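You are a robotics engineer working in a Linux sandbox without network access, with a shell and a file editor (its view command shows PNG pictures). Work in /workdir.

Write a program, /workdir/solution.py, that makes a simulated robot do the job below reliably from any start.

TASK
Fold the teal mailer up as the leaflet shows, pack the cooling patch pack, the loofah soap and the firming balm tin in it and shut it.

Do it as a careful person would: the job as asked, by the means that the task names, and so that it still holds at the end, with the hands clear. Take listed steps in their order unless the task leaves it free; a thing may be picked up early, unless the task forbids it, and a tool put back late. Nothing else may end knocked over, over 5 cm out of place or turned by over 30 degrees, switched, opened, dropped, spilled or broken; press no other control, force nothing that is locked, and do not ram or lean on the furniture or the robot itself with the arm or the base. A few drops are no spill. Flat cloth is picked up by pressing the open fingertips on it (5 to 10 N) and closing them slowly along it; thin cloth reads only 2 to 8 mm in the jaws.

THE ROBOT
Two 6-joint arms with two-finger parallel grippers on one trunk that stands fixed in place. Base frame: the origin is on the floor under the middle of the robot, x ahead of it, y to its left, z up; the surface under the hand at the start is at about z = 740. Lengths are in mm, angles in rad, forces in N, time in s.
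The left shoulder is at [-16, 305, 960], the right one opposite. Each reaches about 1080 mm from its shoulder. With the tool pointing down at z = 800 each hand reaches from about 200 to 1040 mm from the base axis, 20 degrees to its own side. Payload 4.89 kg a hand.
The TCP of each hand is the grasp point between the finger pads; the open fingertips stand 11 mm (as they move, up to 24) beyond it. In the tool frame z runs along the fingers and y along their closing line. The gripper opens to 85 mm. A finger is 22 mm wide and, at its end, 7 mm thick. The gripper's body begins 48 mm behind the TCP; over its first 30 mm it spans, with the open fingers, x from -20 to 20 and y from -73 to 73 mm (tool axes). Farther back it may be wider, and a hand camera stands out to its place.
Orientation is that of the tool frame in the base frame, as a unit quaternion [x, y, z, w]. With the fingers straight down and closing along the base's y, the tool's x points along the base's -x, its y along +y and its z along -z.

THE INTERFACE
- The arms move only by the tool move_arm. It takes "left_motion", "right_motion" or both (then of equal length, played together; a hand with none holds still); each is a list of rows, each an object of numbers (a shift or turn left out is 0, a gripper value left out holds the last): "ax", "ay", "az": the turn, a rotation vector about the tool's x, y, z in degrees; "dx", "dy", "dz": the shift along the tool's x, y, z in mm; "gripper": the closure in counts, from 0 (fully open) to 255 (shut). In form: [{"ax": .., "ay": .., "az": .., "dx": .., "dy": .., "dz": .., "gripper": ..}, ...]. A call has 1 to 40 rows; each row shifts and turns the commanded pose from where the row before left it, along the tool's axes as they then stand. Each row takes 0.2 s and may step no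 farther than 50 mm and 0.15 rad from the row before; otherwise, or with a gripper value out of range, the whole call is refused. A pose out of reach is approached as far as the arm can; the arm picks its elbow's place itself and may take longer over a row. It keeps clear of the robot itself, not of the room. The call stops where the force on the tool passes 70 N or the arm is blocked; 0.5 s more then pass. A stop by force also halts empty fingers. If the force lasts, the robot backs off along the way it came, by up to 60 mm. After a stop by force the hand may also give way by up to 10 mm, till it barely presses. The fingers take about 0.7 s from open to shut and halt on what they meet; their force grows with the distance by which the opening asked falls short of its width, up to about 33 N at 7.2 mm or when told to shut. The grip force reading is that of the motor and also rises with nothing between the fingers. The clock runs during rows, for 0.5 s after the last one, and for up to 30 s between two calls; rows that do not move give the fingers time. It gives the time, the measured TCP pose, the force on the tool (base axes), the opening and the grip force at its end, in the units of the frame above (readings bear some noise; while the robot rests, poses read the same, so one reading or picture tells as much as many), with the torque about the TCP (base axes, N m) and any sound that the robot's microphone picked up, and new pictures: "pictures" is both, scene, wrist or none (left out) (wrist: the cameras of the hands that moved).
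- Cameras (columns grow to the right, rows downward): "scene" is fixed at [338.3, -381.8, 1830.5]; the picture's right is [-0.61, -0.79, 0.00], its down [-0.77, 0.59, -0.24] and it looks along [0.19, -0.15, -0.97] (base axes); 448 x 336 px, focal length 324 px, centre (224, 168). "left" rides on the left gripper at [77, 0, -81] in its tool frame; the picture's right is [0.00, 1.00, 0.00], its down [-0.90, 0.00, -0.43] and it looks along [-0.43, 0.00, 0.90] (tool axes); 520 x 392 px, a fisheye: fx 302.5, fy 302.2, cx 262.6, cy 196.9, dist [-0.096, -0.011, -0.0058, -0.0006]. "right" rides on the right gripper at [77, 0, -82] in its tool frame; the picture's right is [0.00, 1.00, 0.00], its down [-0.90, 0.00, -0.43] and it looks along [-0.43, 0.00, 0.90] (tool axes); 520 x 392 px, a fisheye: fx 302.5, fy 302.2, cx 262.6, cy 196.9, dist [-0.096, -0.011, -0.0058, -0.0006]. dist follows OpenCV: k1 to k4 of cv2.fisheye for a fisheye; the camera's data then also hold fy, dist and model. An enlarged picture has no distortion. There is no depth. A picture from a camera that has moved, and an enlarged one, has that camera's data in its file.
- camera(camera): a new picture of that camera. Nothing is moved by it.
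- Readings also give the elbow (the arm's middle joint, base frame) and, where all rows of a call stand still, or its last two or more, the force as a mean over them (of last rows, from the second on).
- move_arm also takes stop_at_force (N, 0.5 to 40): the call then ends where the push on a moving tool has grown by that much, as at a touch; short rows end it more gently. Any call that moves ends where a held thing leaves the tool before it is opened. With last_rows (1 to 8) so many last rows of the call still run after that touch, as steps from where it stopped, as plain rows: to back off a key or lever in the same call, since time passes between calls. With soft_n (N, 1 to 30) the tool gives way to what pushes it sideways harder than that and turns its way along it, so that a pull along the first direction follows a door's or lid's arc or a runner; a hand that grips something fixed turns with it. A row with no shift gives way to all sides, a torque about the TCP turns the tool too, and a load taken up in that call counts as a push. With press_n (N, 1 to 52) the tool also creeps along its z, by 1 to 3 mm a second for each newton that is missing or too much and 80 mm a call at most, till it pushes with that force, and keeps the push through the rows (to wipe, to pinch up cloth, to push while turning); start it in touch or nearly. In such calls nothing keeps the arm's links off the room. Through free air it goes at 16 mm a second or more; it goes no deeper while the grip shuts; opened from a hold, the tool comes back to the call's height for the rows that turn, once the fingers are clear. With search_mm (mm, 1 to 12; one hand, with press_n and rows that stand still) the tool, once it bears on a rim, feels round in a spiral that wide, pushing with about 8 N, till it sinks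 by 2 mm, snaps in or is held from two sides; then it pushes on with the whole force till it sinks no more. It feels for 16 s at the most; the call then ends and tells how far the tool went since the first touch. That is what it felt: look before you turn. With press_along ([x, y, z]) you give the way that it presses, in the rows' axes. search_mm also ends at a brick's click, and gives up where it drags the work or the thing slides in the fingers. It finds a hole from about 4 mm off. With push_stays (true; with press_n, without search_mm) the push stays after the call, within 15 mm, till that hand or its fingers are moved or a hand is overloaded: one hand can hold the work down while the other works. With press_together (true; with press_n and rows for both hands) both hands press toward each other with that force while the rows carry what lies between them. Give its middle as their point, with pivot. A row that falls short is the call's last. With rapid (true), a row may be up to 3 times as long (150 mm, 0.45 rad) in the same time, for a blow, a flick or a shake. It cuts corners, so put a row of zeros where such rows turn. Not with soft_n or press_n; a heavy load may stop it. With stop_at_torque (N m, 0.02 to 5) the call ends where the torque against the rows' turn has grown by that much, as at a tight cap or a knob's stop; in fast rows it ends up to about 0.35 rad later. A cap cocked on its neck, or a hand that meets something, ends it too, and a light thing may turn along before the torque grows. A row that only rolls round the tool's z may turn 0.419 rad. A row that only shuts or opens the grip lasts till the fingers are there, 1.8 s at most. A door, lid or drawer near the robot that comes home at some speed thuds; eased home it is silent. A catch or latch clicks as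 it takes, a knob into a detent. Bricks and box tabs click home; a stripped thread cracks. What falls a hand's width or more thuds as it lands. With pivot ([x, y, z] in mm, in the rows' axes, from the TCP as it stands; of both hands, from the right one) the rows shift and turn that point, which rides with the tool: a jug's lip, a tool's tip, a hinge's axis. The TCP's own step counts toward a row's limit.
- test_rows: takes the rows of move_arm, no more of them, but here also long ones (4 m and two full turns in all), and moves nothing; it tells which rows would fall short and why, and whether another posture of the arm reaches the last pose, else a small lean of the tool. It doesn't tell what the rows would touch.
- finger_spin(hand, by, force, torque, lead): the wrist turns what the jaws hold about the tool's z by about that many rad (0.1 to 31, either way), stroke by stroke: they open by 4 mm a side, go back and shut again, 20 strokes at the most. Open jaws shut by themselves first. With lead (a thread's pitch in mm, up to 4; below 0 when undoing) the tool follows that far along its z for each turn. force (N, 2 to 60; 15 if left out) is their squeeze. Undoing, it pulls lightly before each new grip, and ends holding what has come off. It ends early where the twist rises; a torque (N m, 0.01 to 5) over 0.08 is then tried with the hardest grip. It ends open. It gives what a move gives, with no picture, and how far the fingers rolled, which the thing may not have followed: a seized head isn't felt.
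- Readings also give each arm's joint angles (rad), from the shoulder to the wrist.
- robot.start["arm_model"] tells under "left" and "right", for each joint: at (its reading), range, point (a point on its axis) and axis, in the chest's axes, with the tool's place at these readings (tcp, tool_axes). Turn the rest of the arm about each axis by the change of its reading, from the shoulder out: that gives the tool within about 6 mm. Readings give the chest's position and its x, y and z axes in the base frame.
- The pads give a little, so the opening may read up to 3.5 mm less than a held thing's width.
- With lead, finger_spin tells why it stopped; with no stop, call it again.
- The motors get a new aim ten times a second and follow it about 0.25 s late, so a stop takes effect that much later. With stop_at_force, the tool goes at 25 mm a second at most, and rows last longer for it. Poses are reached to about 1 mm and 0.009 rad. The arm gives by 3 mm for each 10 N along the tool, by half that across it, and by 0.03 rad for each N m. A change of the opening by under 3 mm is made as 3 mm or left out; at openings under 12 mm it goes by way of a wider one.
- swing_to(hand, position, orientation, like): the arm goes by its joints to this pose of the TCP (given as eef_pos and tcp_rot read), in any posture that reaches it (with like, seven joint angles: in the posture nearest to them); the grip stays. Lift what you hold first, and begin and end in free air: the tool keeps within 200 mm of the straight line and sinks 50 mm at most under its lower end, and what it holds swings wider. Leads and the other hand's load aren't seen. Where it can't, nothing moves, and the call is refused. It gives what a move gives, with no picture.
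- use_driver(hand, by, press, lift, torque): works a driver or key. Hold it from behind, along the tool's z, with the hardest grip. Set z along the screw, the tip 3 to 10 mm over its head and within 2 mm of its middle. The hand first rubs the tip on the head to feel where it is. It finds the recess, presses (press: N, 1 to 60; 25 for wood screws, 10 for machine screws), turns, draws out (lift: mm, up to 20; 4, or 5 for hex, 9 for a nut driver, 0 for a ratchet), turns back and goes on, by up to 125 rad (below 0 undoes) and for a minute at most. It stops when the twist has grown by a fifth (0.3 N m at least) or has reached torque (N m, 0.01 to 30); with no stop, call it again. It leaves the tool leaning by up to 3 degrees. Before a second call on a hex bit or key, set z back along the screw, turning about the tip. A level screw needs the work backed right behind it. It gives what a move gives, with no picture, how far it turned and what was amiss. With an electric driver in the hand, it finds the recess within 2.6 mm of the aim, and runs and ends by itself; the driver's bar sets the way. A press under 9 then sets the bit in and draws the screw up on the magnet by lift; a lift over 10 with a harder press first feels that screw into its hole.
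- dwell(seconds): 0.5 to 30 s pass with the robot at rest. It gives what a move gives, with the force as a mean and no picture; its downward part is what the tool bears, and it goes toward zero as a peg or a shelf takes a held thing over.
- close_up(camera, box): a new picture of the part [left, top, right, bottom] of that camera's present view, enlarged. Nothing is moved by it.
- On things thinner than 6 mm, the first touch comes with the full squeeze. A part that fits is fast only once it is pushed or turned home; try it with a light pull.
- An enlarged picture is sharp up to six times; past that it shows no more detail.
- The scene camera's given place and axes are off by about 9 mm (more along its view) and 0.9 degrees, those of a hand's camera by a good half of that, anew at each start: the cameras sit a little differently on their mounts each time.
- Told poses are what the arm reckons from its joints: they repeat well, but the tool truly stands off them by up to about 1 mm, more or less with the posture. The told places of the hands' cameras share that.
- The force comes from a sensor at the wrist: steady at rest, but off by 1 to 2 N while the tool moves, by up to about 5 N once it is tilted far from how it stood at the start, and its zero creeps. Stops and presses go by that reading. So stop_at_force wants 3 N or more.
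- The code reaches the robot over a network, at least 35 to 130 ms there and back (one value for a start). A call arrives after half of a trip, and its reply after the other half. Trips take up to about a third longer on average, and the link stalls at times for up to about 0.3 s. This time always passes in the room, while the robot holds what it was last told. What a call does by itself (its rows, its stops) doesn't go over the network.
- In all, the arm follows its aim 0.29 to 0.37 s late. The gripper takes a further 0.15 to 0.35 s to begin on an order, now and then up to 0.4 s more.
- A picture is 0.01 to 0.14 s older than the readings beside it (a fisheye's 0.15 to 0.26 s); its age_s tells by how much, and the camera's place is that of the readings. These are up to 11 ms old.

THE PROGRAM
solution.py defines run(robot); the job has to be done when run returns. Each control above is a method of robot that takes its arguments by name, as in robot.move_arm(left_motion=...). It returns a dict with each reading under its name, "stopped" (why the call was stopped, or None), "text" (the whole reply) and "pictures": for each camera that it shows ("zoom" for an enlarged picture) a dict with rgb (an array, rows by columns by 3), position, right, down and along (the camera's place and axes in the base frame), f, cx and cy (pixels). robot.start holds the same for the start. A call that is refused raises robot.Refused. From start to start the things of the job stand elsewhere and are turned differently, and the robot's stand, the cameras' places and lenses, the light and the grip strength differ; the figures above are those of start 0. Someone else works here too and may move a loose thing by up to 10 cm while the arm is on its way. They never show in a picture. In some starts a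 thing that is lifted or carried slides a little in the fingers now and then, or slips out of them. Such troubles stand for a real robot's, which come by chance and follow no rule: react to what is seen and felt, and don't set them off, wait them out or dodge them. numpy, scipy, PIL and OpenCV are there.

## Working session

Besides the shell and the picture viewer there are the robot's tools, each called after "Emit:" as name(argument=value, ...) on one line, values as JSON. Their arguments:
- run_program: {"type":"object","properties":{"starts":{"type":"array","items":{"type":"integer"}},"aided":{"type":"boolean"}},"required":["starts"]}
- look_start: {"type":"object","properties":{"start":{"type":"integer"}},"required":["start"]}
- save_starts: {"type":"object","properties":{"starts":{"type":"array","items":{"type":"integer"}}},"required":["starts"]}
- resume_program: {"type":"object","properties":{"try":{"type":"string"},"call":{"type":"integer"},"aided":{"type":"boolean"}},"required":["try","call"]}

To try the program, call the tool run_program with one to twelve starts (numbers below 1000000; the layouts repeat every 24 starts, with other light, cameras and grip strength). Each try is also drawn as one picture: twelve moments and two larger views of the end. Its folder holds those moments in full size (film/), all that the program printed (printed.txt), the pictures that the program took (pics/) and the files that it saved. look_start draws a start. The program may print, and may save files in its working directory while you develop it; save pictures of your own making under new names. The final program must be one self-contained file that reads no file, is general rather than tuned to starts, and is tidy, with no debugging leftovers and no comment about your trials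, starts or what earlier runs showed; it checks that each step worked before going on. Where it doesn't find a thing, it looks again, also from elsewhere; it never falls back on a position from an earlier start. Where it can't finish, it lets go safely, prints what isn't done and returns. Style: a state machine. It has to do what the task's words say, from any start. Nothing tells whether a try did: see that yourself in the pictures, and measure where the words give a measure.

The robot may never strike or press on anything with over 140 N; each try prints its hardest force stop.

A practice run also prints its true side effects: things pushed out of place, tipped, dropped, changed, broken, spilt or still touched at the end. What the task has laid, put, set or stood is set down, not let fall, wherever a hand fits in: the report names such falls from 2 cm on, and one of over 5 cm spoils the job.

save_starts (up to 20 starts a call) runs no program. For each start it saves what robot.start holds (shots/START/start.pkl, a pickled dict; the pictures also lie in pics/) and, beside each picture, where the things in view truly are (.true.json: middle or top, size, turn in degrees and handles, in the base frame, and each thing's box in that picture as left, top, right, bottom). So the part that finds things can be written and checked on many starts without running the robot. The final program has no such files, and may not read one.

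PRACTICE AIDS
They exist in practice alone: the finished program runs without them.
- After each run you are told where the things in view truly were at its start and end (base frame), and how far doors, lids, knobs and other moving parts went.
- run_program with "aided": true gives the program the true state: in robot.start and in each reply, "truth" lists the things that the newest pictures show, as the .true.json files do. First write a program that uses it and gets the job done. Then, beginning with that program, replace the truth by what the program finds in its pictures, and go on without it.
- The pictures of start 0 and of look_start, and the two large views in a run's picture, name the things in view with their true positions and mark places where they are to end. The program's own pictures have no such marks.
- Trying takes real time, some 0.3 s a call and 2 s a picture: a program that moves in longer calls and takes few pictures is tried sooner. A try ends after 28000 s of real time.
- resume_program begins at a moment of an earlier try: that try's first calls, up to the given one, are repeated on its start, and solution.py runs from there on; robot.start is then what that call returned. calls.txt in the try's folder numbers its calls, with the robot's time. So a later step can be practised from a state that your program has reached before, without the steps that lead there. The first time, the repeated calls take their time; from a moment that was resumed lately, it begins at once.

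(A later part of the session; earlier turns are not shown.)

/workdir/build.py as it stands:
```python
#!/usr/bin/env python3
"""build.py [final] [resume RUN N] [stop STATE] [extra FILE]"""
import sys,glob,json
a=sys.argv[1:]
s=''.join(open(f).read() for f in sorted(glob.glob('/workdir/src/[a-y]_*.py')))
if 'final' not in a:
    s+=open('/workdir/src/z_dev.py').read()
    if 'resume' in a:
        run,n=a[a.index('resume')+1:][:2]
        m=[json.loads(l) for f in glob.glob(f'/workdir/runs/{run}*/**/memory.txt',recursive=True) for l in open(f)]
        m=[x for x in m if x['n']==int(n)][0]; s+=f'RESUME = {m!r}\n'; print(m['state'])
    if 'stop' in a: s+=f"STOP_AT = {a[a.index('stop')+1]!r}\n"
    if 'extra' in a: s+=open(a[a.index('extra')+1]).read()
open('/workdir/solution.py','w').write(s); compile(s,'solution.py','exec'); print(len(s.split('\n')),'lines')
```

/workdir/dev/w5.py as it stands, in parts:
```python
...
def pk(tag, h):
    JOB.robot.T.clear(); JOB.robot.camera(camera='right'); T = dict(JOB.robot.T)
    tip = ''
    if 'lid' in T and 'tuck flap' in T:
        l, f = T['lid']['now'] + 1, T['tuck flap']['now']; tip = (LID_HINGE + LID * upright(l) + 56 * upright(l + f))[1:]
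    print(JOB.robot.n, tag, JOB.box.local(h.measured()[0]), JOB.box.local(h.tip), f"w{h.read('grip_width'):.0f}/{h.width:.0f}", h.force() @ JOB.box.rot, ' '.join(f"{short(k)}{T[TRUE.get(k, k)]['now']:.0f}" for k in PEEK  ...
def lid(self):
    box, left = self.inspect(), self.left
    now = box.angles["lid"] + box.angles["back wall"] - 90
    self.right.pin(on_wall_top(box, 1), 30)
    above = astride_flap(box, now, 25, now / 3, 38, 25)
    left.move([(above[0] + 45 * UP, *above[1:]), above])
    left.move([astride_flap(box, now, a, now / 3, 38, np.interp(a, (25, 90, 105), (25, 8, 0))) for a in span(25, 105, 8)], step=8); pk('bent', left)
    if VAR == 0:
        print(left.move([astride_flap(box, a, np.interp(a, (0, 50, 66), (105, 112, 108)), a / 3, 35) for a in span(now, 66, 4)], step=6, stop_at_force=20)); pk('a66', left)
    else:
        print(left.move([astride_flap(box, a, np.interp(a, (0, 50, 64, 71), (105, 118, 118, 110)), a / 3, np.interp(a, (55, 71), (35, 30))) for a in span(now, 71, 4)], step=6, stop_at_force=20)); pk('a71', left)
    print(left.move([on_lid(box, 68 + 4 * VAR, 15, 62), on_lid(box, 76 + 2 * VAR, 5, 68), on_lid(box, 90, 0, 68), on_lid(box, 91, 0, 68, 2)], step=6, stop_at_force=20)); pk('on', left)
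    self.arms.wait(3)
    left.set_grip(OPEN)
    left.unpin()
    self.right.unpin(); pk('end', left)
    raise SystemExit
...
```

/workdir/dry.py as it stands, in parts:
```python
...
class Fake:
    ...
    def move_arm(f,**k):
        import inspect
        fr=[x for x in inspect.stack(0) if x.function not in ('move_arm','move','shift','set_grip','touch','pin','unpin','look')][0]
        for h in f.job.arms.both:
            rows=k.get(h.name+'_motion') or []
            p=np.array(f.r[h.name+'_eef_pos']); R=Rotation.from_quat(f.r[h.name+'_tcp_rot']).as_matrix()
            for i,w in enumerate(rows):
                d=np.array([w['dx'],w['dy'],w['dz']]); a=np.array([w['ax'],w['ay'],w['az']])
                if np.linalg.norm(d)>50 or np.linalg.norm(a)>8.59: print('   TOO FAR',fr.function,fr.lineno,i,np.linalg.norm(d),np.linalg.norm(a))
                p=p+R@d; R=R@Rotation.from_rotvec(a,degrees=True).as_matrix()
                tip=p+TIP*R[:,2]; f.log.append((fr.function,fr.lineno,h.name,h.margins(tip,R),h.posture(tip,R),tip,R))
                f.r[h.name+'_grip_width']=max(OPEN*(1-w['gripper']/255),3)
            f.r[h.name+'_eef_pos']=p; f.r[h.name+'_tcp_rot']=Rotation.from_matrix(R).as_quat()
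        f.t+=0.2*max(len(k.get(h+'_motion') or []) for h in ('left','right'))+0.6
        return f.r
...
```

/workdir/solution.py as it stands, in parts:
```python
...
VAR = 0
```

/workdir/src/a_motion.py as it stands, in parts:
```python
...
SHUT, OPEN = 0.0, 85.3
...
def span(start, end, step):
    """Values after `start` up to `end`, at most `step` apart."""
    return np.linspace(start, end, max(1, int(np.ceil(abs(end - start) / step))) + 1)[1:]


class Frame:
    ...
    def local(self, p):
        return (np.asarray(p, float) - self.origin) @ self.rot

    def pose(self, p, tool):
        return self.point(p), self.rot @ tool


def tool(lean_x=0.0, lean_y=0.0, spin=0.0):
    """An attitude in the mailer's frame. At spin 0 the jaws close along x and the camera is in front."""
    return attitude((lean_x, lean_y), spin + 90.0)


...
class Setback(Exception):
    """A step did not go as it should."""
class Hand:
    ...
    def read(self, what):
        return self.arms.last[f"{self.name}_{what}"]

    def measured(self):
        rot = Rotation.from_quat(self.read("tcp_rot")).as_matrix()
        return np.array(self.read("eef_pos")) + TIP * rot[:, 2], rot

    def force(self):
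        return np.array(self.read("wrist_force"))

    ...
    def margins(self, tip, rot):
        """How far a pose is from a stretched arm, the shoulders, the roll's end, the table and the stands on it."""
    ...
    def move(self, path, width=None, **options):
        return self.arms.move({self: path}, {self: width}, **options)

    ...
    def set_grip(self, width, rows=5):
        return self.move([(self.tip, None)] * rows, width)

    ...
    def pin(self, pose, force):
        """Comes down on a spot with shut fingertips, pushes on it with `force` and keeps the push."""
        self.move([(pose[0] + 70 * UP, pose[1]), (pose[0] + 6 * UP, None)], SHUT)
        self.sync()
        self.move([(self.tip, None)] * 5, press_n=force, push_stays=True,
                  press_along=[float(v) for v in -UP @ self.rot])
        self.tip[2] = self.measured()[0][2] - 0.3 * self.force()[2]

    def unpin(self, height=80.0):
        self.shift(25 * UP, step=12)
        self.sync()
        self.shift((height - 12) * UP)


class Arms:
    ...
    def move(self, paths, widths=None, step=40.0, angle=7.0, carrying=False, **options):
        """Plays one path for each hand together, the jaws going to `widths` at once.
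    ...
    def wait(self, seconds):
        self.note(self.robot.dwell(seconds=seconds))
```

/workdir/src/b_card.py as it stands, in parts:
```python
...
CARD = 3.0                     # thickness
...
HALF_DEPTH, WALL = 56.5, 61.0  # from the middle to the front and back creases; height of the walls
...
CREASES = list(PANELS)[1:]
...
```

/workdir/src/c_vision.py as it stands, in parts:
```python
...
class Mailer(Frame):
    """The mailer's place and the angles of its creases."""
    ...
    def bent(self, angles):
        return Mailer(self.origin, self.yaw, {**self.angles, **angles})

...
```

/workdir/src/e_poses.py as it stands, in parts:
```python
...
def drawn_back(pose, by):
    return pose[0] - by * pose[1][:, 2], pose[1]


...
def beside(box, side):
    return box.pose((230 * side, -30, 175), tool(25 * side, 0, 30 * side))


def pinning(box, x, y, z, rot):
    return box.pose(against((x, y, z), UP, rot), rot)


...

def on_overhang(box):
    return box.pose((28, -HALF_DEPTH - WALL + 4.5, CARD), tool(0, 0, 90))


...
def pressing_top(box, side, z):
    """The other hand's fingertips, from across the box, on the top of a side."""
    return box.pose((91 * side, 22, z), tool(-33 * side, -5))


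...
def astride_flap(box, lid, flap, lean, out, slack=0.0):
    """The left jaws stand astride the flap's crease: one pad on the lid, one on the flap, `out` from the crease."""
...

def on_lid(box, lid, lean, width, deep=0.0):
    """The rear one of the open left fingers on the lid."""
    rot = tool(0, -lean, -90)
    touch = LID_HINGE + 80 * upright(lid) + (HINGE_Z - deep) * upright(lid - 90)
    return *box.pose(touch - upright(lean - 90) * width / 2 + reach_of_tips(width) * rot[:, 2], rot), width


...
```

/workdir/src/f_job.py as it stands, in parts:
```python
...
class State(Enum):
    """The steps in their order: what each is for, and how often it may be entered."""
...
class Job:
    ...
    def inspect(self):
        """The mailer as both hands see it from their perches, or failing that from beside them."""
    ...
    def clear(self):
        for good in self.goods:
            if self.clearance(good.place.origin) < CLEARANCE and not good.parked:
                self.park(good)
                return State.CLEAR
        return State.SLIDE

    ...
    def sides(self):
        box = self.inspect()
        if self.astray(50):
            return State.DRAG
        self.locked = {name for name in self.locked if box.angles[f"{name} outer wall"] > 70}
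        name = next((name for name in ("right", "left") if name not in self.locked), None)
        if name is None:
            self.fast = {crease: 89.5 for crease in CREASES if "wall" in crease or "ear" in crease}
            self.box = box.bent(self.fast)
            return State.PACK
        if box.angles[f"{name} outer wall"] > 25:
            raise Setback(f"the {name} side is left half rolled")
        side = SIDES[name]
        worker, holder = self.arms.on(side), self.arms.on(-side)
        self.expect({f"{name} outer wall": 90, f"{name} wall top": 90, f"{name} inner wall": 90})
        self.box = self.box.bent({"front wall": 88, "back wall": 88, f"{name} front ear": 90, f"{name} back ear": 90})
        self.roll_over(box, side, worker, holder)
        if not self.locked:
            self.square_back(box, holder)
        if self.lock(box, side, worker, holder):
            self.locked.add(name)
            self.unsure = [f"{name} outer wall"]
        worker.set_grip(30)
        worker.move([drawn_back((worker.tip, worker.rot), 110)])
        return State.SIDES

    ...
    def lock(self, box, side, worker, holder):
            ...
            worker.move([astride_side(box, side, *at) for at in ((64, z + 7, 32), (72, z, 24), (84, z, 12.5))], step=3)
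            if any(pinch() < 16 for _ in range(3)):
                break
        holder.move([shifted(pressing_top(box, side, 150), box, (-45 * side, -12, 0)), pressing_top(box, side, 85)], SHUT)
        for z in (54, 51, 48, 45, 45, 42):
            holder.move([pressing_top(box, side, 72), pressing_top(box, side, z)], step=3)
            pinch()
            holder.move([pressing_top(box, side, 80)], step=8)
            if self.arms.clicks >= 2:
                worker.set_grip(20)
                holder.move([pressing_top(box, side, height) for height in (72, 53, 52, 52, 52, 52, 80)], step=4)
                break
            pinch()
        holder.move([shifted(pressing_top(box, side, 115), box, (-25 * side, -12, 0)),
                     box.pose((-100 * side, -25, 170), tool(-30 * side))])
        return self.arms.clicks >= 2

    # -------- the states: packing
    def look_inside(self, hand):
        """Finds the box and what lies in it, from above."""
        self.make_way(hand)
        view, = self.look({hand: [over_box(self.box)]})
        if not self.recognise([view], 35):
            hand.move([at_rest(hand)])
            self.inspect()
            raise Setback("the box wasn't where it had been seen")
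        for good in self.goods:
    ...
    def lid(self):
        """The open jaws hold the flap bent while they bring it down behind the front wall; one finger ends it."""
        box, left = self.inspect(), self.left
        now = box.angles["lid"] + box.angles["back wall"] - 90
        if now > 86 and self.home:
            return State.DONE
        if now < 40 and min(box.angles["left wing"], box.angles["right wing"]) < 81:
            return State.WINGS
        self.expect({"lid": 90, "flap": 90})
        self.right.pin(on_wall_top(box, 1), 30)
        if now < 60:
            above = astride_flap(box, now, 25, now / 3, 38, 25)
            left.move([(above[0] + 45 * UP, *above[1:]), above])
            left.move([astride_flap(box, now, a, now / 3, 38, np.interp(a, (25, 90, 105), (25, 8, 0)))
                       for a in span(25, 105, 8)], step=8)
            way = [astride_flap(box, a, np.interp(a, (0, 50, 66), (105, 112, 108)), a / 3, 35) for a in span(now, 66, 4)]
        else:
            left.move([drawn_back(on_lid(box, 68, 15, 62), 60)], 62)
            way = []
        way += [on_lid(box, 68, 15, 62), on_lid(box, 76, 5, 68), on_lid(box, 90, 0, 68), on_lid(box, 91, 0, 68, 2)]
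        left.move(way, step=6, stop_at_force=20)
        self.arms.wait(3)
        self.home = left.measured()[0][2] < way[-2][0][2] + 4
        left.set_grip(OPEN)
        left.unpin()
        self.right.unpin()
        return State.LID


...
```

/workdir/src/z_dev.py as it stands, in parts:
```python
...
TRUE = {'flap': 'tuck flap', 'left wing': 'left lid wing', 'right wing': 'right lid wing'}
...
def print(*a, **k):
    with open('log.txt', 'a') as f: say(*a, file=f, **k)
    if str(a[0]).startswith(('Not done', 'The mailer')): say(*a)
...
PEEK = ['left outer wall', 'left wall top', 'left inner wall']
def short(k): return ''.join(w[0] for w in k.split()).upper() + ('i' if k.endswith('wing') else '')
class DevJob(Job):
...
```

Emit:
resume_program(try="056_start51", call=322, aided=true)

```text
start 51: the program ran to its end; ended at 794 s after 19 calls; force stops 0; side effects: none; picture: runs/058_start51/film.png
truly, at the start (base frame, mm): teal mailer middle [766.0, -60.0, 741.0], turned -154.0 degrees; cooling patch pack middle [610.0, 188.0, 749.0], turned -83.0 degrees; teal mailer inside top [768.0, -64.0, 743.0], turned -154.0 degrees; loofah soap middle [520.0, 115.0, 750.0], turned 171.0 degrees; firming balm tin middle [1009.0, -318.0, 749.0], turned 73.0 degrees; teal mailer right lid wing middle [750.0, -262.0, 741.0], turned to 0.0 degrees (shut 90.0, open 0.0); teal mailer right back ear middle [701.0, -188.0, 741.0], turned to 0.0 degrees (shut 90.0, open 0.0); teal mailer right wall top middle [625.0, -131.0, 741.0], turned to 0.0 degrees (shut 90.0, open 0.0); teal mailer right inner wall middle [595.0, -145.0, 741.0], turned to 0.0 degrees (shut 90.0, open 0.0); teal mailer right outer wall middle [655.0, -115.0, 741.0],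 turned to -0.0 degrees (shut 90.0, open 0.0); teal mailer lid middle [843.0, -214.0, 741.0], turned to -0.0 degrees (shut 90.0, open 0.0); teal mailer back wall middle [805.0, -138.0, 741.0], turned to -0.0 degrees (shut 90.0, open 0.0); teal mailer tuck flap middle [879.0, -288.0, 741.0], turned to -0.0 degrees (shut 90.0, open 0.0); teal mailer right front ear middle [625.0, -35.0, 741.0], turned to -0.0 degrees (shut 90.0, open 0.0); teal mailer front wall middle [727.0, 17.0, 741.0], turned to 0.0 degrees (shut 90.0, open 0.0); teal mailer left lid wing middle [937.0, -168.0, 741.0], turned to 0.0 degrees (shut 90.0, open 0.0)
truly, at the end (base frame, mm): teal mailer middle [667.0, -72.0, 741.0], turned -70.0 degrees; cooling patch pack middle [653.0, -19.0, 752.0], turned 16.0 degrees; teal mailer inside top [671.0, -70.0, 743.0], turned -70.0 degrees; loofah soap middle [658.0, -82.0, 753.0], turned -159.0 degrees; firming balm tin middle [715.0, -114.0, 753.0], turned 91.0 degrees; teal mailer right wall top middle [698.0, -156.0, 802.0], turned to 93.0 degrees (shut 90.0, open 0.0); teal mailer lid middle [668.0, -72.0, 801.0], turned to 90.7 degrees (shut 90.0, open 0.0); teal mailer right lid wing middle [696.0, -148.0, 778.0], turned to 91.5 degrees (shut 90.0, open 0.0); teal mailer right outer wall middle [699.0, -160.0, 772.0], turned to 89.6 degrees (shut 90.0, open 0.0); teal mailer right inner wall middle [697.0, -153.0, 772.0], turned to 86.3 degrees (shut 90.0, open 0.0); teal mailer right front ear middle [668.0, -167.0, 771.0], turned to 89.5 degrees (shut 90.0, open 0.0); teal mailer tuck flap middle [617.0, -90.0, 772.0], turned to 88.9 degrees (shut 90.0, open 0.0); teal mailer front wall middle [614.0, -91.0, 772.0], turned to 89.2 degrees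 (shut 90.0, open 0.0); teal mailer left wall top middle [636.0, 13.0, 802.0], turned to 93.7 degrees (shut 90.0, open 0.0); teal mailer left lid wing middle [639.0, 6.0, 778.0], turned to 89.0 degrees (shut 90.0, open 0.0); teal mailer left inner wall middle [638.0, 9.0, 772.0], turned to 85.6 degrees (shut 90.0, open 0.0)
truly, parts that move: teal mailer right lid wing turns from 90 (shut) to 0 (open) degrees: 0 at the start, 0 to 94 on the way, 91.5 at the end; teal mailer right back ear turns from 90 (shut) to 0 (open) degrees: 0 at the start, 0 to 0 on the way, 0 at the end; teal mailer right wall top turns from 90 (shut) to 0 (open) degrees: 0 at the start, 0 to 93 on the way, 93 at the end; teal mailer right inner wall turns from 90 (shut) to 0 (open) degrees: 0 at the start, 0 to 86.3 on the way, 86.3 at the end; teal mailer right outer wall turns from 90 (shut) to 0 (open) degrees: -0 at the start, -0 to 89.6 on the way, 89.6 at the end; teal mailer lid turns from 90 (shut) to 0 (open) degrees: -0 at the start, -0 to 90.7 on the way, 90.7 at the end; teal mailer back wall turns from 90 (shut) to 0 (open) degrees: -0 at the start, -0 to 91.2 on the way, 91.2 at the end; teal mailer tuck flap turns from 90 (shut) to 0 (open) degrees: -0 at the start, -0 to 105 on the way, 88.9 at the end
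```

```bash
cd /workdir && cat $(ls -d runs/*_start51 | tail -1)/log.txt
```

```text
  #325 see at [665.1 -70.4] -69.9 n=254 0.74 err [-2.2 -1.2] 0.1 F44/45 LWi89/88 RWi95/94
330 bent [  0.9  42.  164.8] [  0.   41.8 162.9] w39/39 [-1.4 -0.7  4.8] BW90 FW90 L4 F97 LWi88 RWi94 tip [ -6.6 160.2]
False
332 a66 [  2.  -25.3  80. ] [  0.  -24.1  78.6] w50/49 [-2.  -2.8  4.1] BW91 FW90 L62 F105 LWi88 RWi94 tip [-52.1  57.1]
False
334 on [  1.7 -56.   53. ] [ -0.  -56.5  52.7] w68/68 [-1.2 -0.3  1.6] FW89 L91 F89 LWi89 RWi92 tip [-51.9   3.2]
341 end [  1.8 -55.8 145.2] [  1.5 -56.5 145.8] w85/85 [-0.2  0.2 -0.1] FW89 L91 F89 LWi89 RWi92 tip [-51.9   3.2]
cpu 1
```

```bash
cd /workdir && ./build.py resume 056_start51 322 extra dev/w5.py; echo "VAR = 1" >> solution.py
```

```text
LID
1779 lines
```

Emit:
resume_program(try="056_start51", call=322, aided=true)

```text
start 51: the program ran to its end; ended at 793 s after 19 calls; force stops 0; side effects: none; picture: runs/059_start51/film.png
truly, at the start (base frame, mm): teal mailer middle [766.0, -60.0, 741.0], turned -154.0 degrees; cooling patch pack middle [610.0, 188.0, 749.0], turned -83.0 degrees; teal mailer inside top [768.0, -64.0, 743.0], turned -154.0 degrees; loofah soap middle [520.0, 115.0, 750.0], turned 171.0 degrees; firming balm tin middle [1009.0, -318.0, 749.0], turned 73.0 degrees; teal mailer right lid wing middle [750.0, -262.0, 741.0], turned to 0.0 degrees (shut 90.0, open 0.0); teal mailer right back ear middle [701.0, -188.0, 741.0], turned to 0.0 degrees (shut 90.0, open 0.0); teal mailer right wall top middle [625.0, -131.0, 741.0], turned to 0.0 degrees (shut 90.0, open 0.0); teal mailer right inner wall middle [595.0, -145.0, 741.0], turned to 0.0 degrees (shut 90.0, open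 0.0); teal mailer right outer wall middle [655.0, -115.0, 741.0], turned to -0.0 degrees (shut 90.0, open 0.0); teal mailer lid middle [843.0, -214.0, 741.0], turned to -0.0 degrees (shut 90.0, open 0.0); teal mailer back wall middle [805.0, -138.0, 741.0], turned to -0.0 degrees (shut 90.0, open 0.0); teal mailer tuck flap middle [879.0, -288.0, 741.0], turned to -0.0 degrees (shut 90.0, open 0.0); teal mailer right front ear middle [625.0, -35.0, 741.0], turned to -0.0 degrees (shut 90.0, open 0.0); teal mailer front wall middle [727.0, 17.0, 741.0], turned to 0.0 degrees (shut 90.0, open 0.0); teal mailer left lid wing middle [937.0, -168.0, 741.0], turned to 0.0 degrees (shut 90.0, open 0.0)
truly, at the end (base frame, mm): teal mailer middle [667.0, -72.0, 741.0], turned -70.0 degrees; cooling patch pack middle [653.0, -19.0, 752.0], turned 16.0 degrees; teal mailer inside top [671.0, -70.0, 743.0], turned -70.0 degrees; loofah soap middle [658.0, -82.0, 753.0], turned -159.0 degrees; firming balm tin middle [715.0, -114.0, 753.0], turned 91.0 degrees; teal mailer right wall top middle [698.0, -156.0, 802.0], turned to 93.0 degrees (shut 90.0, open 0.0); teal mailer lid middle [668.0, -72.0, 801.0], turned to 90.8 degrees (shut 90.0, open 0.0); teal mailer right lid wing middle [696.0, -148.0, 778.0], turned to 91.4 degrees (shut 90.0, open 0.0); teal mailer right outer wall middle [699.0, -160.0, 772.0], turned to 89.6 degrees (shut 90.0, open 0.0); teal mailer right inner wall middle [697.0, -153.0, 772.0], turned to 86.3 degrees (shut 90.0, open 0.0); teal mailer right front ear middle [668.0, -167.0, 771.0], turned to 89.5 degrees (shut 90.0, open 0.0); teal mailer front wall middle [614.0, -91.0, 772.0], turned to 89.2 degrees (shut 90.0, open 0.0); teal mailer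 tuck flap middle [617.0, -90.0, 772.0], turned to 88.8 degrees (shut 90.0, open 0.0); teal mailer left wall top middle [636.0, 13.0, 802.0], turned to 93.7 degrees (shut 90.0, open 0.0); teal mailer left lid wing middle [639.0, 6.0, 778.0], turned to 89.0 degrees (shut 90.0, open 0.0); teal mailer left inner wall middle [638.0, 9.0, 772.0], turned to 85.6 degrees (shut 90.0, open 0.0)
truly, parts that move: teal mailer right lid wing turns from 90 (shut) to 0 (open) degrees: 0 at the start, 0 to 94 on the way, 91.4 at the end; teal mailer right back ear turns from 90 (shut) to 0 (open) degrees: 0 at the start, 0 to 0 on the way, 0 at the end; teal mailer right wall top turns from 90 (shut) to 0 (open) degrees: 0 at the start, 0 to 93 on the way, 93 at the end; teal mailer right inner wall turns from 90 (shut) to 0 (open) degrees: 0 at the start, 0 to 86.3 on the way, 86.3 at the end; teal mailer right outer wall turns from 90 (shut) to 0 (open) degrees: -0 at the start, -0 to 89.7 on the way, 89.6 at the end; teal mailer lid turns from 90 (shut) to 0 (open) degrees: -0 at the start, -0 to 90.8 on the way, 90.8 at the end; teal mailer back wall turns from 90 (shut) to 0 (open) degrees: -0 at the start, -0 to 91.3 on the way, 91.2 at the end; teal mailer tuck flap turns from 90 (shut) to 0 (open) degrees: -0 at the start, -0 to 106.9 on the way, 88.8 at the end
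```

```bash
cd /workdir && cat $(ls -d runs/*_start51 | tail -1)/log.txt
```

```text
  #325 see at [665.  -70.4] -69.8 n=253 0.75 err [-2.2 -1.4] 0.2 F44/45 LWi89/88 RWi95/94
330 bent [  0.6  42.  164.7] [  0.   41.9 162.9] w39/39 [-0.2 -0.6  4.9] BW90 FW90 L4 F97 LWi88 RWi94 tip [ -6.8 160.1]
False
332 a71 [  1.6 -26.7  76.5] [ -0.  -26.   74.8] w46/45 [0.9 1.  2.8] BW91 FW90 L66 F107 LWi88 RWi94 tip [-49.7  49.4]
False
334 on [  1.6 -56.7  54.1] [  0.  -56.5  52.7] w68/68 [-1.7  0.7  2.6] FW89 L90 F89 LWi89 RWi92 tip [-51.9   4. ]
341 end [  1.3 -56.2 145.3] [  1.  -56.6 145.6] w85/85 [0.  0.3 0.3] FW89 L91 F89 LWi89 RWi91 tip [-51.9   3. ]
cpu 1
```

```bash
cd /workdir && cat > /tmp/t2.py <<'EOF'
import glob
exec(''.join(open(f).read() for f in sorted(glob.glob('/workdir/src/[a-f]_*.py'))))
np.set_printoptions(precision=1,suppress=True)
b=Mailer((0,0),0)
for a in (0,15,30,40,50,54,58,62,66,71):
    p0=astride_flap(b, a, np.interp(a, (0, 50, 66), (105, 112, 108)), a / 3, 35)
    p=astride_flap(b, a, np.interp(a, (0, 50, 64, 71), (105, 118, 118, 110)), a / 3, np.interp(a, (55, 71), (35, 30)))
    print(a,b.local(p0[0]),round(p0[2],1),b.local(p[0]),round(p[2],1))
EOF
python3 /tmp/t2.py
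```

```text
0 [  0.   41.2 163.4] 35.7 [  0.   41.2 163.4] 35.7
15 [  0.   16.6 151.5] 35.9 [  0.   17.  150.6] 35.6
30 [  0.   -2.9 133.9] 37.3 [  0.   -1.6 132.4] 36.6
40 [  0.  -12.3 119.7] 38.9 [  0.  -10.4 118.3] 37.8
50 [  0.  -18.6 104.2] 41.3 [  0.  -16.  103.1] 39.6
54 [  0.  -20.8  98.1] 42.9 [  0.  -17.7  97. ] 40.9
58 [  0.  -22.5  91.7] 44.7 [  0.  -19.4  91.7] 41.3
62 [  0.  -23.7  85.2] 46.7 [  0.  -20.9  86.6] 41.5
66 [  0.  -24.1  78.6] 49.0 [  0.  -22.9  81.4] 42.5
71 [  0.  -23.2  70.1] 52.0 [  0.  -26.   74.8] 44.6
```

```bash
cd /workdir && python3 - <<'EOF'
s=open('dev/w5.py').read()
a=s.index("    if VAR == 0:"); b=s.index("    self.arms.wait(3)")
s=s[:a]+'''    def tucked(a): return astride_flap(box, a, np.interp(a, (0, 50, 62, 70), (105, 116, 116, 109)), a / 3, np.interp(a, (55, 70), (35, 31)), np.interp(a, (10, 45), (0, -3)))
    left.move([tucked(a) for a in span(now, 56, 4)], step=6); pk('a56', left)
    print(left.move([tucked(a) for a in span(56, 70, 3)], step=4, stop_at_force=20)); pk('a70', left)
    print(left.move([on_lid(box, 73, 15, 62), on_lid(box, 79, 5, 68), on_lid(box, 90, 0, 68), on_lid(box, 91, 0, 68, 2)], step=6, stop_at_force=20)); pk('on', left)
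'''+s[b:]
open('dev/w5.py','w').write(s)
EOF
./build.py resume 056_start51 322 extra dev/w5.py
```

```text
LID
1778 lines
```

Emit:
resume_program(try="056_start51", call=322, aided=true)

```text
start 51: the program ran to its end; ended at 794 s after 21 calls; force stops 0; side effects: none; picture: runs/060_start51/film.png
truly, at the start (base frame, mm): teal mailer middle [766.0, -60.0, 741.0], turned -154.0 degrees; cooling patch pack middle [610.0, 188.0, 749.0], turned -83.0 degrees; teal mailer inside top [768.0, -64.0, 743.0], turned -154.0 degrees; loofah soap middle [520.0, 115.0, 750.0], turned 171.0 degrees; firming balm tin middle [1009.0, -318.0, 749.0], turned 73.0 degrees; teal mailer right lid wing middle [750.0, -262.0, 741.0], turned to 0.0 degrees (shut 90.0, open 0.0); teal mailer right back ear middle [701.0, -188.0, 741.0], turned to 0.0 degrees (shut 90.0, open 0.0); teal mailer right wall top middle [625.0, -131.0, 741.0], turned to 0.0 degrees (shut 90.0, open 0.0); teal mailer right inner wall middle [595.0, -145.0, 741.0], turned to 0.0 degrees (shut 90.0, open 0.0); teal mailer right outer wall middle [655.0, -115.0, 741.0], turned to -0.0 degrees (shut 90.0, open 0.0); teal mailer lid middle [843.0, -214.0, 741.0], turned to -0.0 degrees (shut 90.0, open 0.0); teal mailer back wall middle [805.0, -138.0, 741.0], turned to -0.0 degrees (shut 90.0, open 0.0); teal mailer tuck flap middle [879.0, -288.0, 741.0], turned to -0.0 degrees (shut 90.0, open 0.0); teal mailer right front ear middle [625.0, -35.0, 741.0], turned to -0.0 degrees (shut 90.0, open 0.0); teal mailer front wall middle [727.0, 17.0, 741.0], turned to 0.0 degrees (shut 90.0, open 0.0); teal mailer left lid wing middle [937.0, -168.0, 741.0], turned to 0.0 degrees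 (shut 90.0, open 0.0)
truly, at the end (base frame, mm): teal mailer middle [667.0, -72.0, 741.0], turned -70.0 degrees; cooling patch pack middle [653.0, -19.0, 752.0], turned 16.0 degrees; teal mailer inside top [671.0, -70.0, 743.0], turned -70.0 degrees; loofah soap middle [658.0, -82.0, 753.0], turned -159.0 degrees; firming balm tin middle [715.0, -114.0, 753.0], turned 91.0 degrees; teal mailer right wall top middle [698.0, -156.0, 802.0], turned to 93.0 degrees (shut 90.0, open 0.0); teal mailer lid middle [668.0, -72.0, 801.0], turned to 90.8 degrees (shut 90.0, open 0.0); teal mailer right lid wing middle [696.0, -148.0, 778.0], turned to 91.5 degrees (shut 90.0, open 0.0); teal mailer right outer wall middle [699.0, -160.0, 772.0], turned to 89.6 degrees (shut 90.0, open 0.0); teal mailer right inner wall middle [697.0, -153.0, 772.0], turned to 86.3 degrees (shut 90.0, open 0.0); teal mailer right front ear middle [668.0, -167.0, 771.0], turned to 89.5 degrees (shut 90.0, open 0.0); teal mailer front wall middle [614.0, -91.0, 772.0], turned to 89.2 degrees (shut 90.0, open 0.0); teal mailer tuck flap middle [617.0, -90.0, 772.0], turned to 88.8 degrees (shut 90.0, open 0.0); teal mailer left wall top middle [636.0, 13.0, 802.0], turned to 93.7 degrees (shut 90.0, open 0.0); teal mailer left lid wing middle [639.0, 6.0, 778.0], turned to 89.0 degrees (shut 90.0, open 0.0); teal mailer left inner wall middle [638.0, 9.0, 772.0], turned to 85.6 degrees (shut 90.0, open 0.0)
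truly, parts that move: teal mailer right lid wing turns from 90 (shut) to 0 (open) degrees: 0 at the start, 0 to 94 on the way, 91.5 at the end; teal mailer right back ear turns from 90 (shut) to 0 (open) degrees: 0 at the start, 0 to 0 on the way, 0 at the end; teal mailer right wall top turns from 90 (shut) to 0 (open) degrees: 0 at the start, 0 to 93 on the way, 93 at the end; teal mailer right inner wall turns from 90 (shut) to 0 (open) degrees: 0 at the start, 0 to 86.3 on the way, 86.3 at the end; teal mailer right outer wall turns from 90 (shut) to 0 (open) degrees: -0 at the start, -0 to 89.6 on the way, 89.6 at the end; teal mailer lid turns from 90 (shut) to 0 (open) degrees: -0 at the start, -0 to 90.8 on the way, 90.8 at the end; teal mailer back wall turns from 90 (shut) to 0 (open) degrees: -0 at the start, -0 to 91.2 on the way, 91.2 at the end; teal mailer tuck flap turns from 90 (shut) to 0 (open) degrees: -0 at the start, -0 to 112.7 on the way, 88.8 at the end
```

```bash
cd /workdir && cat $(ls -d runs/*_start51 | tail -1)/log.txt
```

```text
  #325 see at [665.  -70.4] -69.8 n=253 0.75 err [-2.2 -1.4] 0.2 F44/45 LWi89/88 RWi95/94
330 bent [  0.8  42.2 164.9] [  0.   41.9 162.9] w39/39 [-1.3 -0.5  4.9] BW90 FW90 L4 F97 LWi88 RWi94 tip [ -6.3 160.6]
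332 a56 [  1.6 -22.3  97.7] [ -0.  -21.3  94.3] w38/38 [ 0.2 -3.   4.8] BW91 FW90 L54 F113 LWi88 RWi94 tip [-44.6  70.3]
False
334 a70 [  1.4 -29.   76.7] [  0.  -28.1  75.3] w43/41 [-0.3 -1.   3.4] FW90 L69 F105 LWi88 RWi94 tip [-51.2  44.6]
False
336 on [  1.4 -56.4  53.8] [  0.  -56.5  52.7] w68/68 [1.1 0.8 3. ] FW89 L91 F89 LWi89 RWi92 tip [-51.9   3.2]
343 end [  1.3 -56.3 145.1] [  1.3 -56.8 145.7] w85/85 [-0.2  0.5 -0.1] FW89 L91 F89 LWi89 RWi92 tip [-51.9   3. ]
cpu 1
```

```bash
cd /workdir && python3 - <<'EOF'
p='src/f_job.py'; s=open(p).read()
old=s[s.index("            way = [astride_flap(box, a, np.interp(a, (0, 50, 66)"):s.index("        left.move(way, step=6, stop_at_force=20)")]
new='''            left.move([tucking_flap(box, a) for a in span(now, 56, 4)], step=6)
            if left.move([tucking_flap(box, a) for a in span(56, 70, 3)], step=4, stop_at_force=20):
                raise Setback("the flap doesn't go in")
        else:
            left.move([drawn_back(on_lid(box, 73, 15, 62), 70)], 62)
        way = [on_lid(box, 73, 15, 62), on_lid(box, 79, 5, 68), on_lid(box, 90, 0, 68), on_lid(box, 91, 0, 68, 2)]
'''
s=s.replace(old,new); open(p,'w').write(s)
p='src/e_poses.py'; s=open(p).read()
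s=s.replace('''def on_lid(box''','''def tucking_flap(box, lid):
    """Astride the flap as the lid comes down to this angle: bent so that its edge passes behind the front wall."""
    return astride_flap(box, lid, np.interp(lid, (0, 50, 62, 70), (105, 116, 116, 109)), lid / 3,
                        np.interp(lid, (55, 70), (35, 31)), np.interp(lid, (10, 45), (0, -3)))


def on_lid(box''')
open(p,'w').write(s)
EOF
cat > dev/w6.py <<'EOF'
PEEK[:] = ['back wall', 'front wall', 'right wall top', 'right inner wall', 'left wall top', 'right back ear']
def pk(tag, h):
    JOB.robot.T.clear(); JOB.robot.camera(camera='right'); JOB.robot.camera(camera='scene'); T = dict(JOB.robot.T)
    print(JOB.robot.n, tag, JOB.box.local(h.measured()[0]), JOB.box.local(h.tip), h.force() @ JOB.box.rot, ' '.join(f"{short(k)}{T[TRUE.get(k, k)]['now']:.1f}" for k in PEEK if TRUE.get(k, k) in T))
def pack(self):
    box, left = self.inspect(), self.left
    for x, y, z in ((91, 22, 52), (91, 0, 52), (89, 0, 50), (89, 0, 45), (93, 0, 45)):
        P = lambda z: box.pose((x, y, z), tool(-33, -10))
        left.move([P(90)], SHUT)
        left.move([P(72), P(z), P(z), P(z)], step=4); pk(f'press {x} {y} {z}', left)
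        left.move([P(80)], step=8); pk('off', left)
    raise SystemExit
DevJob.pack = pack
EOF
./build.py resume 056_start47 225 extra dev/w6.py
```

```text
PACK
1774 lines
```

Emit:
resume_program(try="056_start47", call=225, aided=true)

```text
start 47: the program ran to its end; ended at 584 s after 38 calls; force stops 0; side effects: none; picture: runs/061_start47/film.png
truly, at the start (base frame, mm): teal mailer middle [568.0, -593.0, 741.0], turned 99.0 degrees; cooling patch pack middle [432.0, -248.0, 749.0], turned -3.0 degrees; teal mailer inside top [564.0, -594.0, 743.0], turned 99.0 degrees; loofah soap middle [525.0, -97.0, 750.0], turned 15.0 degrees; firming balm tin middle [482.0, -847.0, 749.0], turned 26.0 degrees; teal mailer right back ear middle [466.0, -492.0, 741.0], turned to 0.0 degrees (shut 90.0, open 0.0); teal mailer right lid wing middle [381.0, -516.0, 741.0], turned to 0.0 degrees (shut 90.0, open 0.0); teal mailer right wall top middle [544.0, -437.0, 741.0], turned to 0.0 degrees (shut 90.0, open 0.0); teal mailer right inner wall middle [539.0, -404.0, 741.0], turned to 0.0 degrees (shut 90.0, open 0.0); teal mailer right outer wall middle [549.0, -471.0, 741.0], turned to -0.0 degrees (shut 90.0, open 0.0); teal mailer lid middle [397.0, -619.0, 741.0], turned to -0.0 degrees (shut 90.0, open 0.0); teal mailer back wall middle [481.0, -606.0, 741.0], turned to -0.0 degrees (shut 90.0, open 0.0); teal mailer tuck flap middle [316.0, -631.0, 741.0], turned to -0.0 degrees (shut 90.0, open 0.0); teal mailer right front ear middle [635.0, -467.0, 741.0], turned to -0.0 degrees (shut 90.0, open 0.0); teal mailer left lid wing middle [412.0, -722.0, 741.0], turned to 0.0 degrees (shut 90.0, open 0.0); teal mailer front wall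 middle [653.0, -581.0, 741.0], turned to 0.0 degrees (shut 90.0, open 0.0)
truly, at the end (base frame, mm): teal mailer middle [533.0, -90.0, 741.0], turned -90.0 degrees; cooling patch pack middle [661.0, -916.0, 749.0], turned -39.0 degrees; teal mailer inside top [537.0, -90.0, 743.0], turned -90.0 degrees; loofah soap middle [391.0, -976.0, 750.0], turned -59.0 degrees; firming balm tin middle [482.0, -847.0, 749.0], turned 26.0 degrees; teal mailer right wall top middle [532.0, -180.0, 803.0], turned to 87.9 degrees (shut 90.0, open 0.0); teal mailer right inner wall middle [532.0, -176.0, 773.0], turned to 91.5 degrees (shut 90.0, open 0.0); teal mailer right outer wall middle [532.0, -184.0, 772.0], turned to 89.5 degrees (shut 90.0, open 0.0); teal mailer right front ear middle [500.0, -180.0, 771.0], turned to 89.5 degrees (shut 90.0, open 0.0); teal mailer right lid wing middle [592.0, -195.0, 858.0], turned to -1.4 degrees (shut 90.0, open 0.0); teal mailer lid middle [592.0, -90.0, 857.0], turned to -1.2 degrees (shut 90.0, open 0.0); teal mailer front wall middle [476.0, -90.0, 772.0], turned to 89.3 degrees (shut 90.0, open 0.0); teal mailer back wall middle [590.0, -90.0, 772.0], turned to 89.1 degrees (shut 90.0, open 0.0); teal mailer tuck flap middle [594.0, -90.0, 939.0], turned to 1.1 degrees (shut 90.0, open 0.0); teal mailer left wall top middle [533.0, 0.0, 802.0], turned to 93.7 degrees (shut 90.0, open 0.0); teal mailer left inner wall middle [533.0, -4.0, 772.0], turned to 85.6 degrees (shut 90.0, open 0.0)
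truly, parts that move: teal mailer right back ear turns from 90 (shut) to 0 (open) degrees: 0 at the start, -17.7 to 138.4 on the way, 89.5 at the end; teal mailer right lid wing turns from 90 (shut) to 0 (open) degrees: 0 at the start, -1.6 to 0 on the way, -1.4 at the end; teal mailer right wall top turns from 90 (shut) to 0 (open) degrees: 0 at the start, -0.5 to 88.8 on the way, 87.9 at the end; teal mailer right inner wall turns from 90 (shut) to 0 (open) degrees: 0 at the start, 0 to 113.3 on the way, 91.5 at the end; teal mailer right outer wall turns from 90 (shut) to 0 (open) degrees: -0 at the start, -0 to 90.4 on the way, 89.5 at the end; teal mailer lid turns from 90 (shut) to 0 (open) degrees: -0 at the start, -2.5 to 7.7 on the way, -1.2 at the end; teal mailer back wall turns from 90 (shut) to 0 (open) degrees: -0 at the start, -0.3 to 144.1 on the way, 89.1 at the end; teal mailer tuck flap turns from 90 (shut) to 0 (open) degrees: -0 at the start, -0 to 1.6 on the way, 1.1 at the end
```

```bash
cd /workdir && cat $(ls -d runs/*_start47 | tail -1)/log.txt
```

```text
  #228 see at [532.4 -77.3] -89.5 n=255 0.77 err [-0.7  0.4] 0.5
232 press 91 22 52 [92.2 21.6 52. ] [91. 22. 52.] [-0.8 -0.4 -1.3] BW89.1 FW89.3 RWT84.6 RIW94.7 LWT93.7 RBE89.5
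235 off [91.8 21.8 80.3] [91. 22. 80.] [-0.8 -0.4 -1.6] BW89.1 FW89.3 RWT84.6 RIW94.7 LWT93.7
239 press 91 0 52 [91.8 -0.3 51.9] [91. -0. 52.] [-0.9 -0.9 -0.9] BW89.1 FW89.3 RWT84.6 RIW94.7 LWT93.7
242 off [91.3 -1.  79.8] [91. -0. 80.] [-0.8 -0.5 -1.7] BW89.1 FW89.3 RWT84.6 RIW94.7 LWT93.7
246 press 89 0 50 [89.8 -0.7 49.2] [89. -0. 50.] [-0.8 -0.8 -0.8] BW89.1 FW89.3 RWT84.6 RIW94.7 LWT93.7
249 off [89.5 -0.8 79.9] [89. -0. 80.] [-0.7 -0.5 -1.5] BW89.1 FW89.3 RWT84.6 RIW94.7 LWT93.7
253 press 89 0 45 [89.4 -0.9 44.6] [89. -0. 45.] [-0.8 -0.6 -1.1] BW89.1 FW89.3 RWT84.6 RIW94.7 LWT93.7
256 off [89.  -1.1 79.3] [89. -0. 80.] [-0.6 -0.4 -1.5] BW89.1 FW89.3 RWT84.6 RIW94.7 LWT93.7
260 press 93 0 45 [92.9 -0.8 52.4] [93.  0. 45.] [-3.5 -2.6 15.8] BW89.1 FW89.3 RWT88.8 RIW91.6 LWT93.7
263 off [92.9 -1.4 79.3] [93.  0. 80.] [-1.1 -0.2 -1.7] BW89.1 FW89.3 RWT87.9 RIW91.5 LWT93.7
cpu 2
```

```bash
cd /workdir && python3 - <<'EOF'
p='src/f_job.py'; s=open(p).read()
s=s.replace('''            if self.arms.clicks >= 2:
                worker.set_grip(20)
                holder.move([pressing_top(box, side, height) for height in (72, 53, 52, 52, 52, 52, 80)], step=4)
                break
''','''            if self.arms.clicks >= 2:
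                break
''')
s=s.replace('''        if name is None:
            self.fast = {crease: 89.5 for crease in CREASES if "wall" in crease or "ear" in crease}
            self.box = box.bent(self.fast)
            return State.PACK
''','''        if name is None:
            if not self.fast:
                self.seat_sides(box)
            return State.PACK
''')
s=s.replace('''    # -------- the states: packing
''','''    def seat_sides(self, box):
        """Presses the tabs of both locked sides all the way into their slots."""
        self.fast = {crease: 89.5 for crease in CREASES if "wall" in crease or "ear" in crease}
        self.box = box.bent(self.fast)
        for hand in self.arms.both:
            hand.pin(seating_top(box, hand.side), 25)
            hand.unpin()
            hand.move([beside(box, hand.side)])

    # -------- the states: packing
''')
open(p,'w').write(s)
p='src/e_poses.py'; s=open(p).read()
s=s.replace('''def on_overhang(box):''','''def seating_top(box, side):
    return pinning(box, 89 * side, -5, WALL + CARD, tool(0, -16))


def on_overhang(box):''')
open(p,'w').write(s)
EOF
python3 dry.py | cut -c1-120 | grep -v "|$"
cat > dev/w6.py <<'EOF'
PEEK[:] = ['back wall', 'front wall', 'right wall top', 'right inner wall', 'left wall top', 'right back ear']
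def pack(self):
    box = self.inspect(); self.seat_sides(box); self.inspect()
    raise SystemExit
DevJob.pack = pack
EOF
./build.py resume 056_start47 225 extra dev/w6.py
```

```text
PACK
1777 linesTraceback (most recent call last):
  File "/workdir/dry.py", line 43, in <module>
    J,f=dry(s); T=J.arms.table
        ~~~^^^
  File "/workdir/dry.py", line 36, in dry
    J.lift_back(); J.front_wall(); J.back_wall(); J.drag(); J.ears(); J.ears(); J.sides(); J.locked={'right'}; J.sides(); J.locked={'right','left'}; J.sides()
                                                                                ~~~~~~~^^
  File "<string>", line 1445, in sides
  File "<string>", line 1496, in lock
  File "<string>", line 1496, in <genexpr>
  File "<string>", line 1490, in pinch
Setback: the side's walls aren't in the jaws
```

Emit:
resume_program(try="056_start47", call=225, aided=true)

```text
start 47: the program ran to its end; ended at 573 s after 16 calls; force stops 0; side effects: none; picture: runs/062_start47/film.png
truly, at the start (base frame, mm): teal mailer middle [568.0, -593.0, 741.0], turned 99.0 degrees; cooling patch pack middle [432.0, -248.0, 749.0], turned -3.0 degrees; teal mailer inside top [564.0, -594.0, 743.0], turned 99.0 degrees; loofah soap middle [525.0, -97.0, 750.0], turned 15.0 degrees; firming balm tin middle [482.0, -847.0, 749.0], turned 26.0 degrees; teal mailer right back ear middle [466.0, -492.0, 741.0], turned to 0.0 degrees (shut 90.0, open 0.0); teal mailer right lid wing middle [381.0, -516.0, 741.0], turned to 0.0 degrees (shut 90.0, open 0.0); teal mailer right wall top middle [544.0, -437.0, 741.0], turned to 0.0 degrees (shut 90.0, open 0.0); teal mailer right inner wall middle [539.0, -404.0, 741.0], turned to 0.0 degrees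 (shut 90.0, open 0.0); teal mailer right outer wall middle [549.0, -471.0, 741.0], turned to -0.0 degrees (shut 90.0, open 0.0); teal mailer lid middle [397.0, -619.0, 741.0], turned to -0.0 degrees (shut 90.0, open 0.0); teal mailer back wall middle [481.0, -606.0, 741.0], turned to -0.0 degrees (shut 90.0, open 0.0); teal mailer tuck flap middle [316.0, -631.0, 741.0], turned to -0.0 degrees (shut 90.0, open 0.0); teal mailer right front ear middle [635.0, -467.0, 741.0], turned to -0.0 degrees (shut 90.0, open 0.0); teal mailer left lid wing middle [412.0, -722.0, 741.0], turned to 0.0 degrees (shut 90.0, open 0.0); teal mailer front wall middle [653.0, -581.0, 741.0], turned to 0.0 degrees (shut 90.0, open 0.0)
truly, at the end (base frame, mm): teal mailer middle [532.0, -78.0, 741.0], turned -90.0 degrees; cooling patch pack middle [661.0, -916.0, 749.0], turned -39.0 degrees; teal mailer inside top [536.0, -78.0, 743.0], turned -90.0 degrees; loofah soap middle [391.0, -976.0, 750.0], turned -59.0 degrees; firming balm tin middle [482.0, -847.0, 749.0], turned 26.0 degrees; teal mailer tuck flap middle [594.0, -78.0, 939.0], turned to 1.1 degrees (shut 90.0, open 0.0); teal mailer right lid wing middle [593.0, -182.0, 858.0], turned to -1.4 degrees (shut 90.0, open 0.0); teal mailer left lid wing middle [591.0, 27.0, 858.0], turned to 0.6 degrees (shut 90.0, open 0.0); teal mailer right wall top middle [532.0, -168.0, 803.0], turned to 87.5 degrees (shut 90.0, open 0.0); teal mailer left wall top middle [532.0, 12.0, 802.0], turned to 93.7 degrees (shut 90.0, open 0.0); teal mailer lid middle [592.0, -78.0, 857.0], turned to -1.4 degrees (shut 90.0, open 0.0); teal mailer right outer wall middle [532.0, -171.0, 772.0], turned to 89.5 degrees (shut 90.0, open 0.0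); teal mailer right inner wall middle [532.0, -164.0, 773.0], turned to 91.8 degrees (shut 90.0, open 0.0); teal mailer right front ear middle [501.0, -168.0, 771.0], turned to 89.5 degrees (shut 90.0, open 0.0); teal mailer left outer wall middle [531.0, 16.0, 772.0], turned to 89.6 degrees (shut 90.0, open 0.0); teal mailer left front ear middle [500.0, 12.0, 771.0], turned to 89.5 degrees (shut 90.0, open 0.0)
truly, parts that move: teal mailer right back ear turns from 90 (shut) to 0 (open) degrees: 0 at the start, 0 to 0 on the way, 0 at the end; teal mailer right lid wing turns from 90 (shut) to 0 (open) degrees: 0 at the start, -1.4 to 0 on the way, -1.4 at the end; teal mailer right wall top turns from 90 (shut) to 0 (open) degrees: 0 at the start, 0 to 88.6 on the way, 87.5 at the end; teal mailer right inner wall turns from 90 (shut) to 0 (open) degrees: 0 at the start, 0 to 98.9 on the way, 91.8 at the end; teal mailer right outer wall turns from 90 (shut) to 0 (open) degrees: -0 at the start, -0 to 90.3 on the way, 89.5 at the end; teal mailer lid turns from 90 (shut) to 0 (open) degrees: -0 at the start, -1.5 to -0 on the way, -1.4 at the end; teal mailer back wall turns from 90 (shut) to 0 (open) degrees: -0 at the start, -0 to 89.2 on the way, 89.2 at the end; teal mailer tuck flap turns from 90 (shut) to 0 (open) degrees: -0 at the start, -0 to 1.1 on the way, 1.1 at the end
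```

```bash
cd /workdir && cat $(ls -d runs/*_start47 | tail -1)/log.txt
```

```text
  #228 see at [532.3 -77.5] -89.4 n=258 0.77 err [-0.5  0.4] 0.6
  #241 see at [532.2 -77.7] -89.5 n=254 0.77 err [-0.3  0.2] 0.5
cpu 1
```

```bash
cd /workdir && sed -i "s/max(OPEN\*(1-w\['gripper'\]\/255),3)/max(OPEN*(1-w['gripper']\/255),9)/" dry.py && python3 dry.py | cut -c1-120 | grep -v "|$" | grep -v "shoulder -[0-9]* r:inspect$"
cat > dev/w7.py <<'EOF'
_mv = Arms.move
def mv(self, paths, widths=None, **k):
    if k.get('step') != 12: return _mv(self, paths, widths, **k)
    (h, path), = paths.items()
    for i in range(0, len(path), 4):
        _mv(self, {h: path[i:i+4]}, widths, **k)
        print(i, h.name, h.tip, h.measured()[0] - h.tip, h.force(), np.degrees(self.last[h.name + '_joint angles']), np.round(h.margins(h.tip, h.rot)))
    raise SystemExit
Arms.move = mv
EOF
./build.py resume 056_start43 38 extra dev/w7.py
```

```text
4 edge 130 work [190. 140.] 0 t593 | shoulder -10 r:sides
14 edge 490 work [450. 140.] -32 t596 | stretch 10 r:back_wall
20 edge 550 work [530. 140.] -32 t596 | stretch 14 r:back_wall
SLIDE
1781 lines
```

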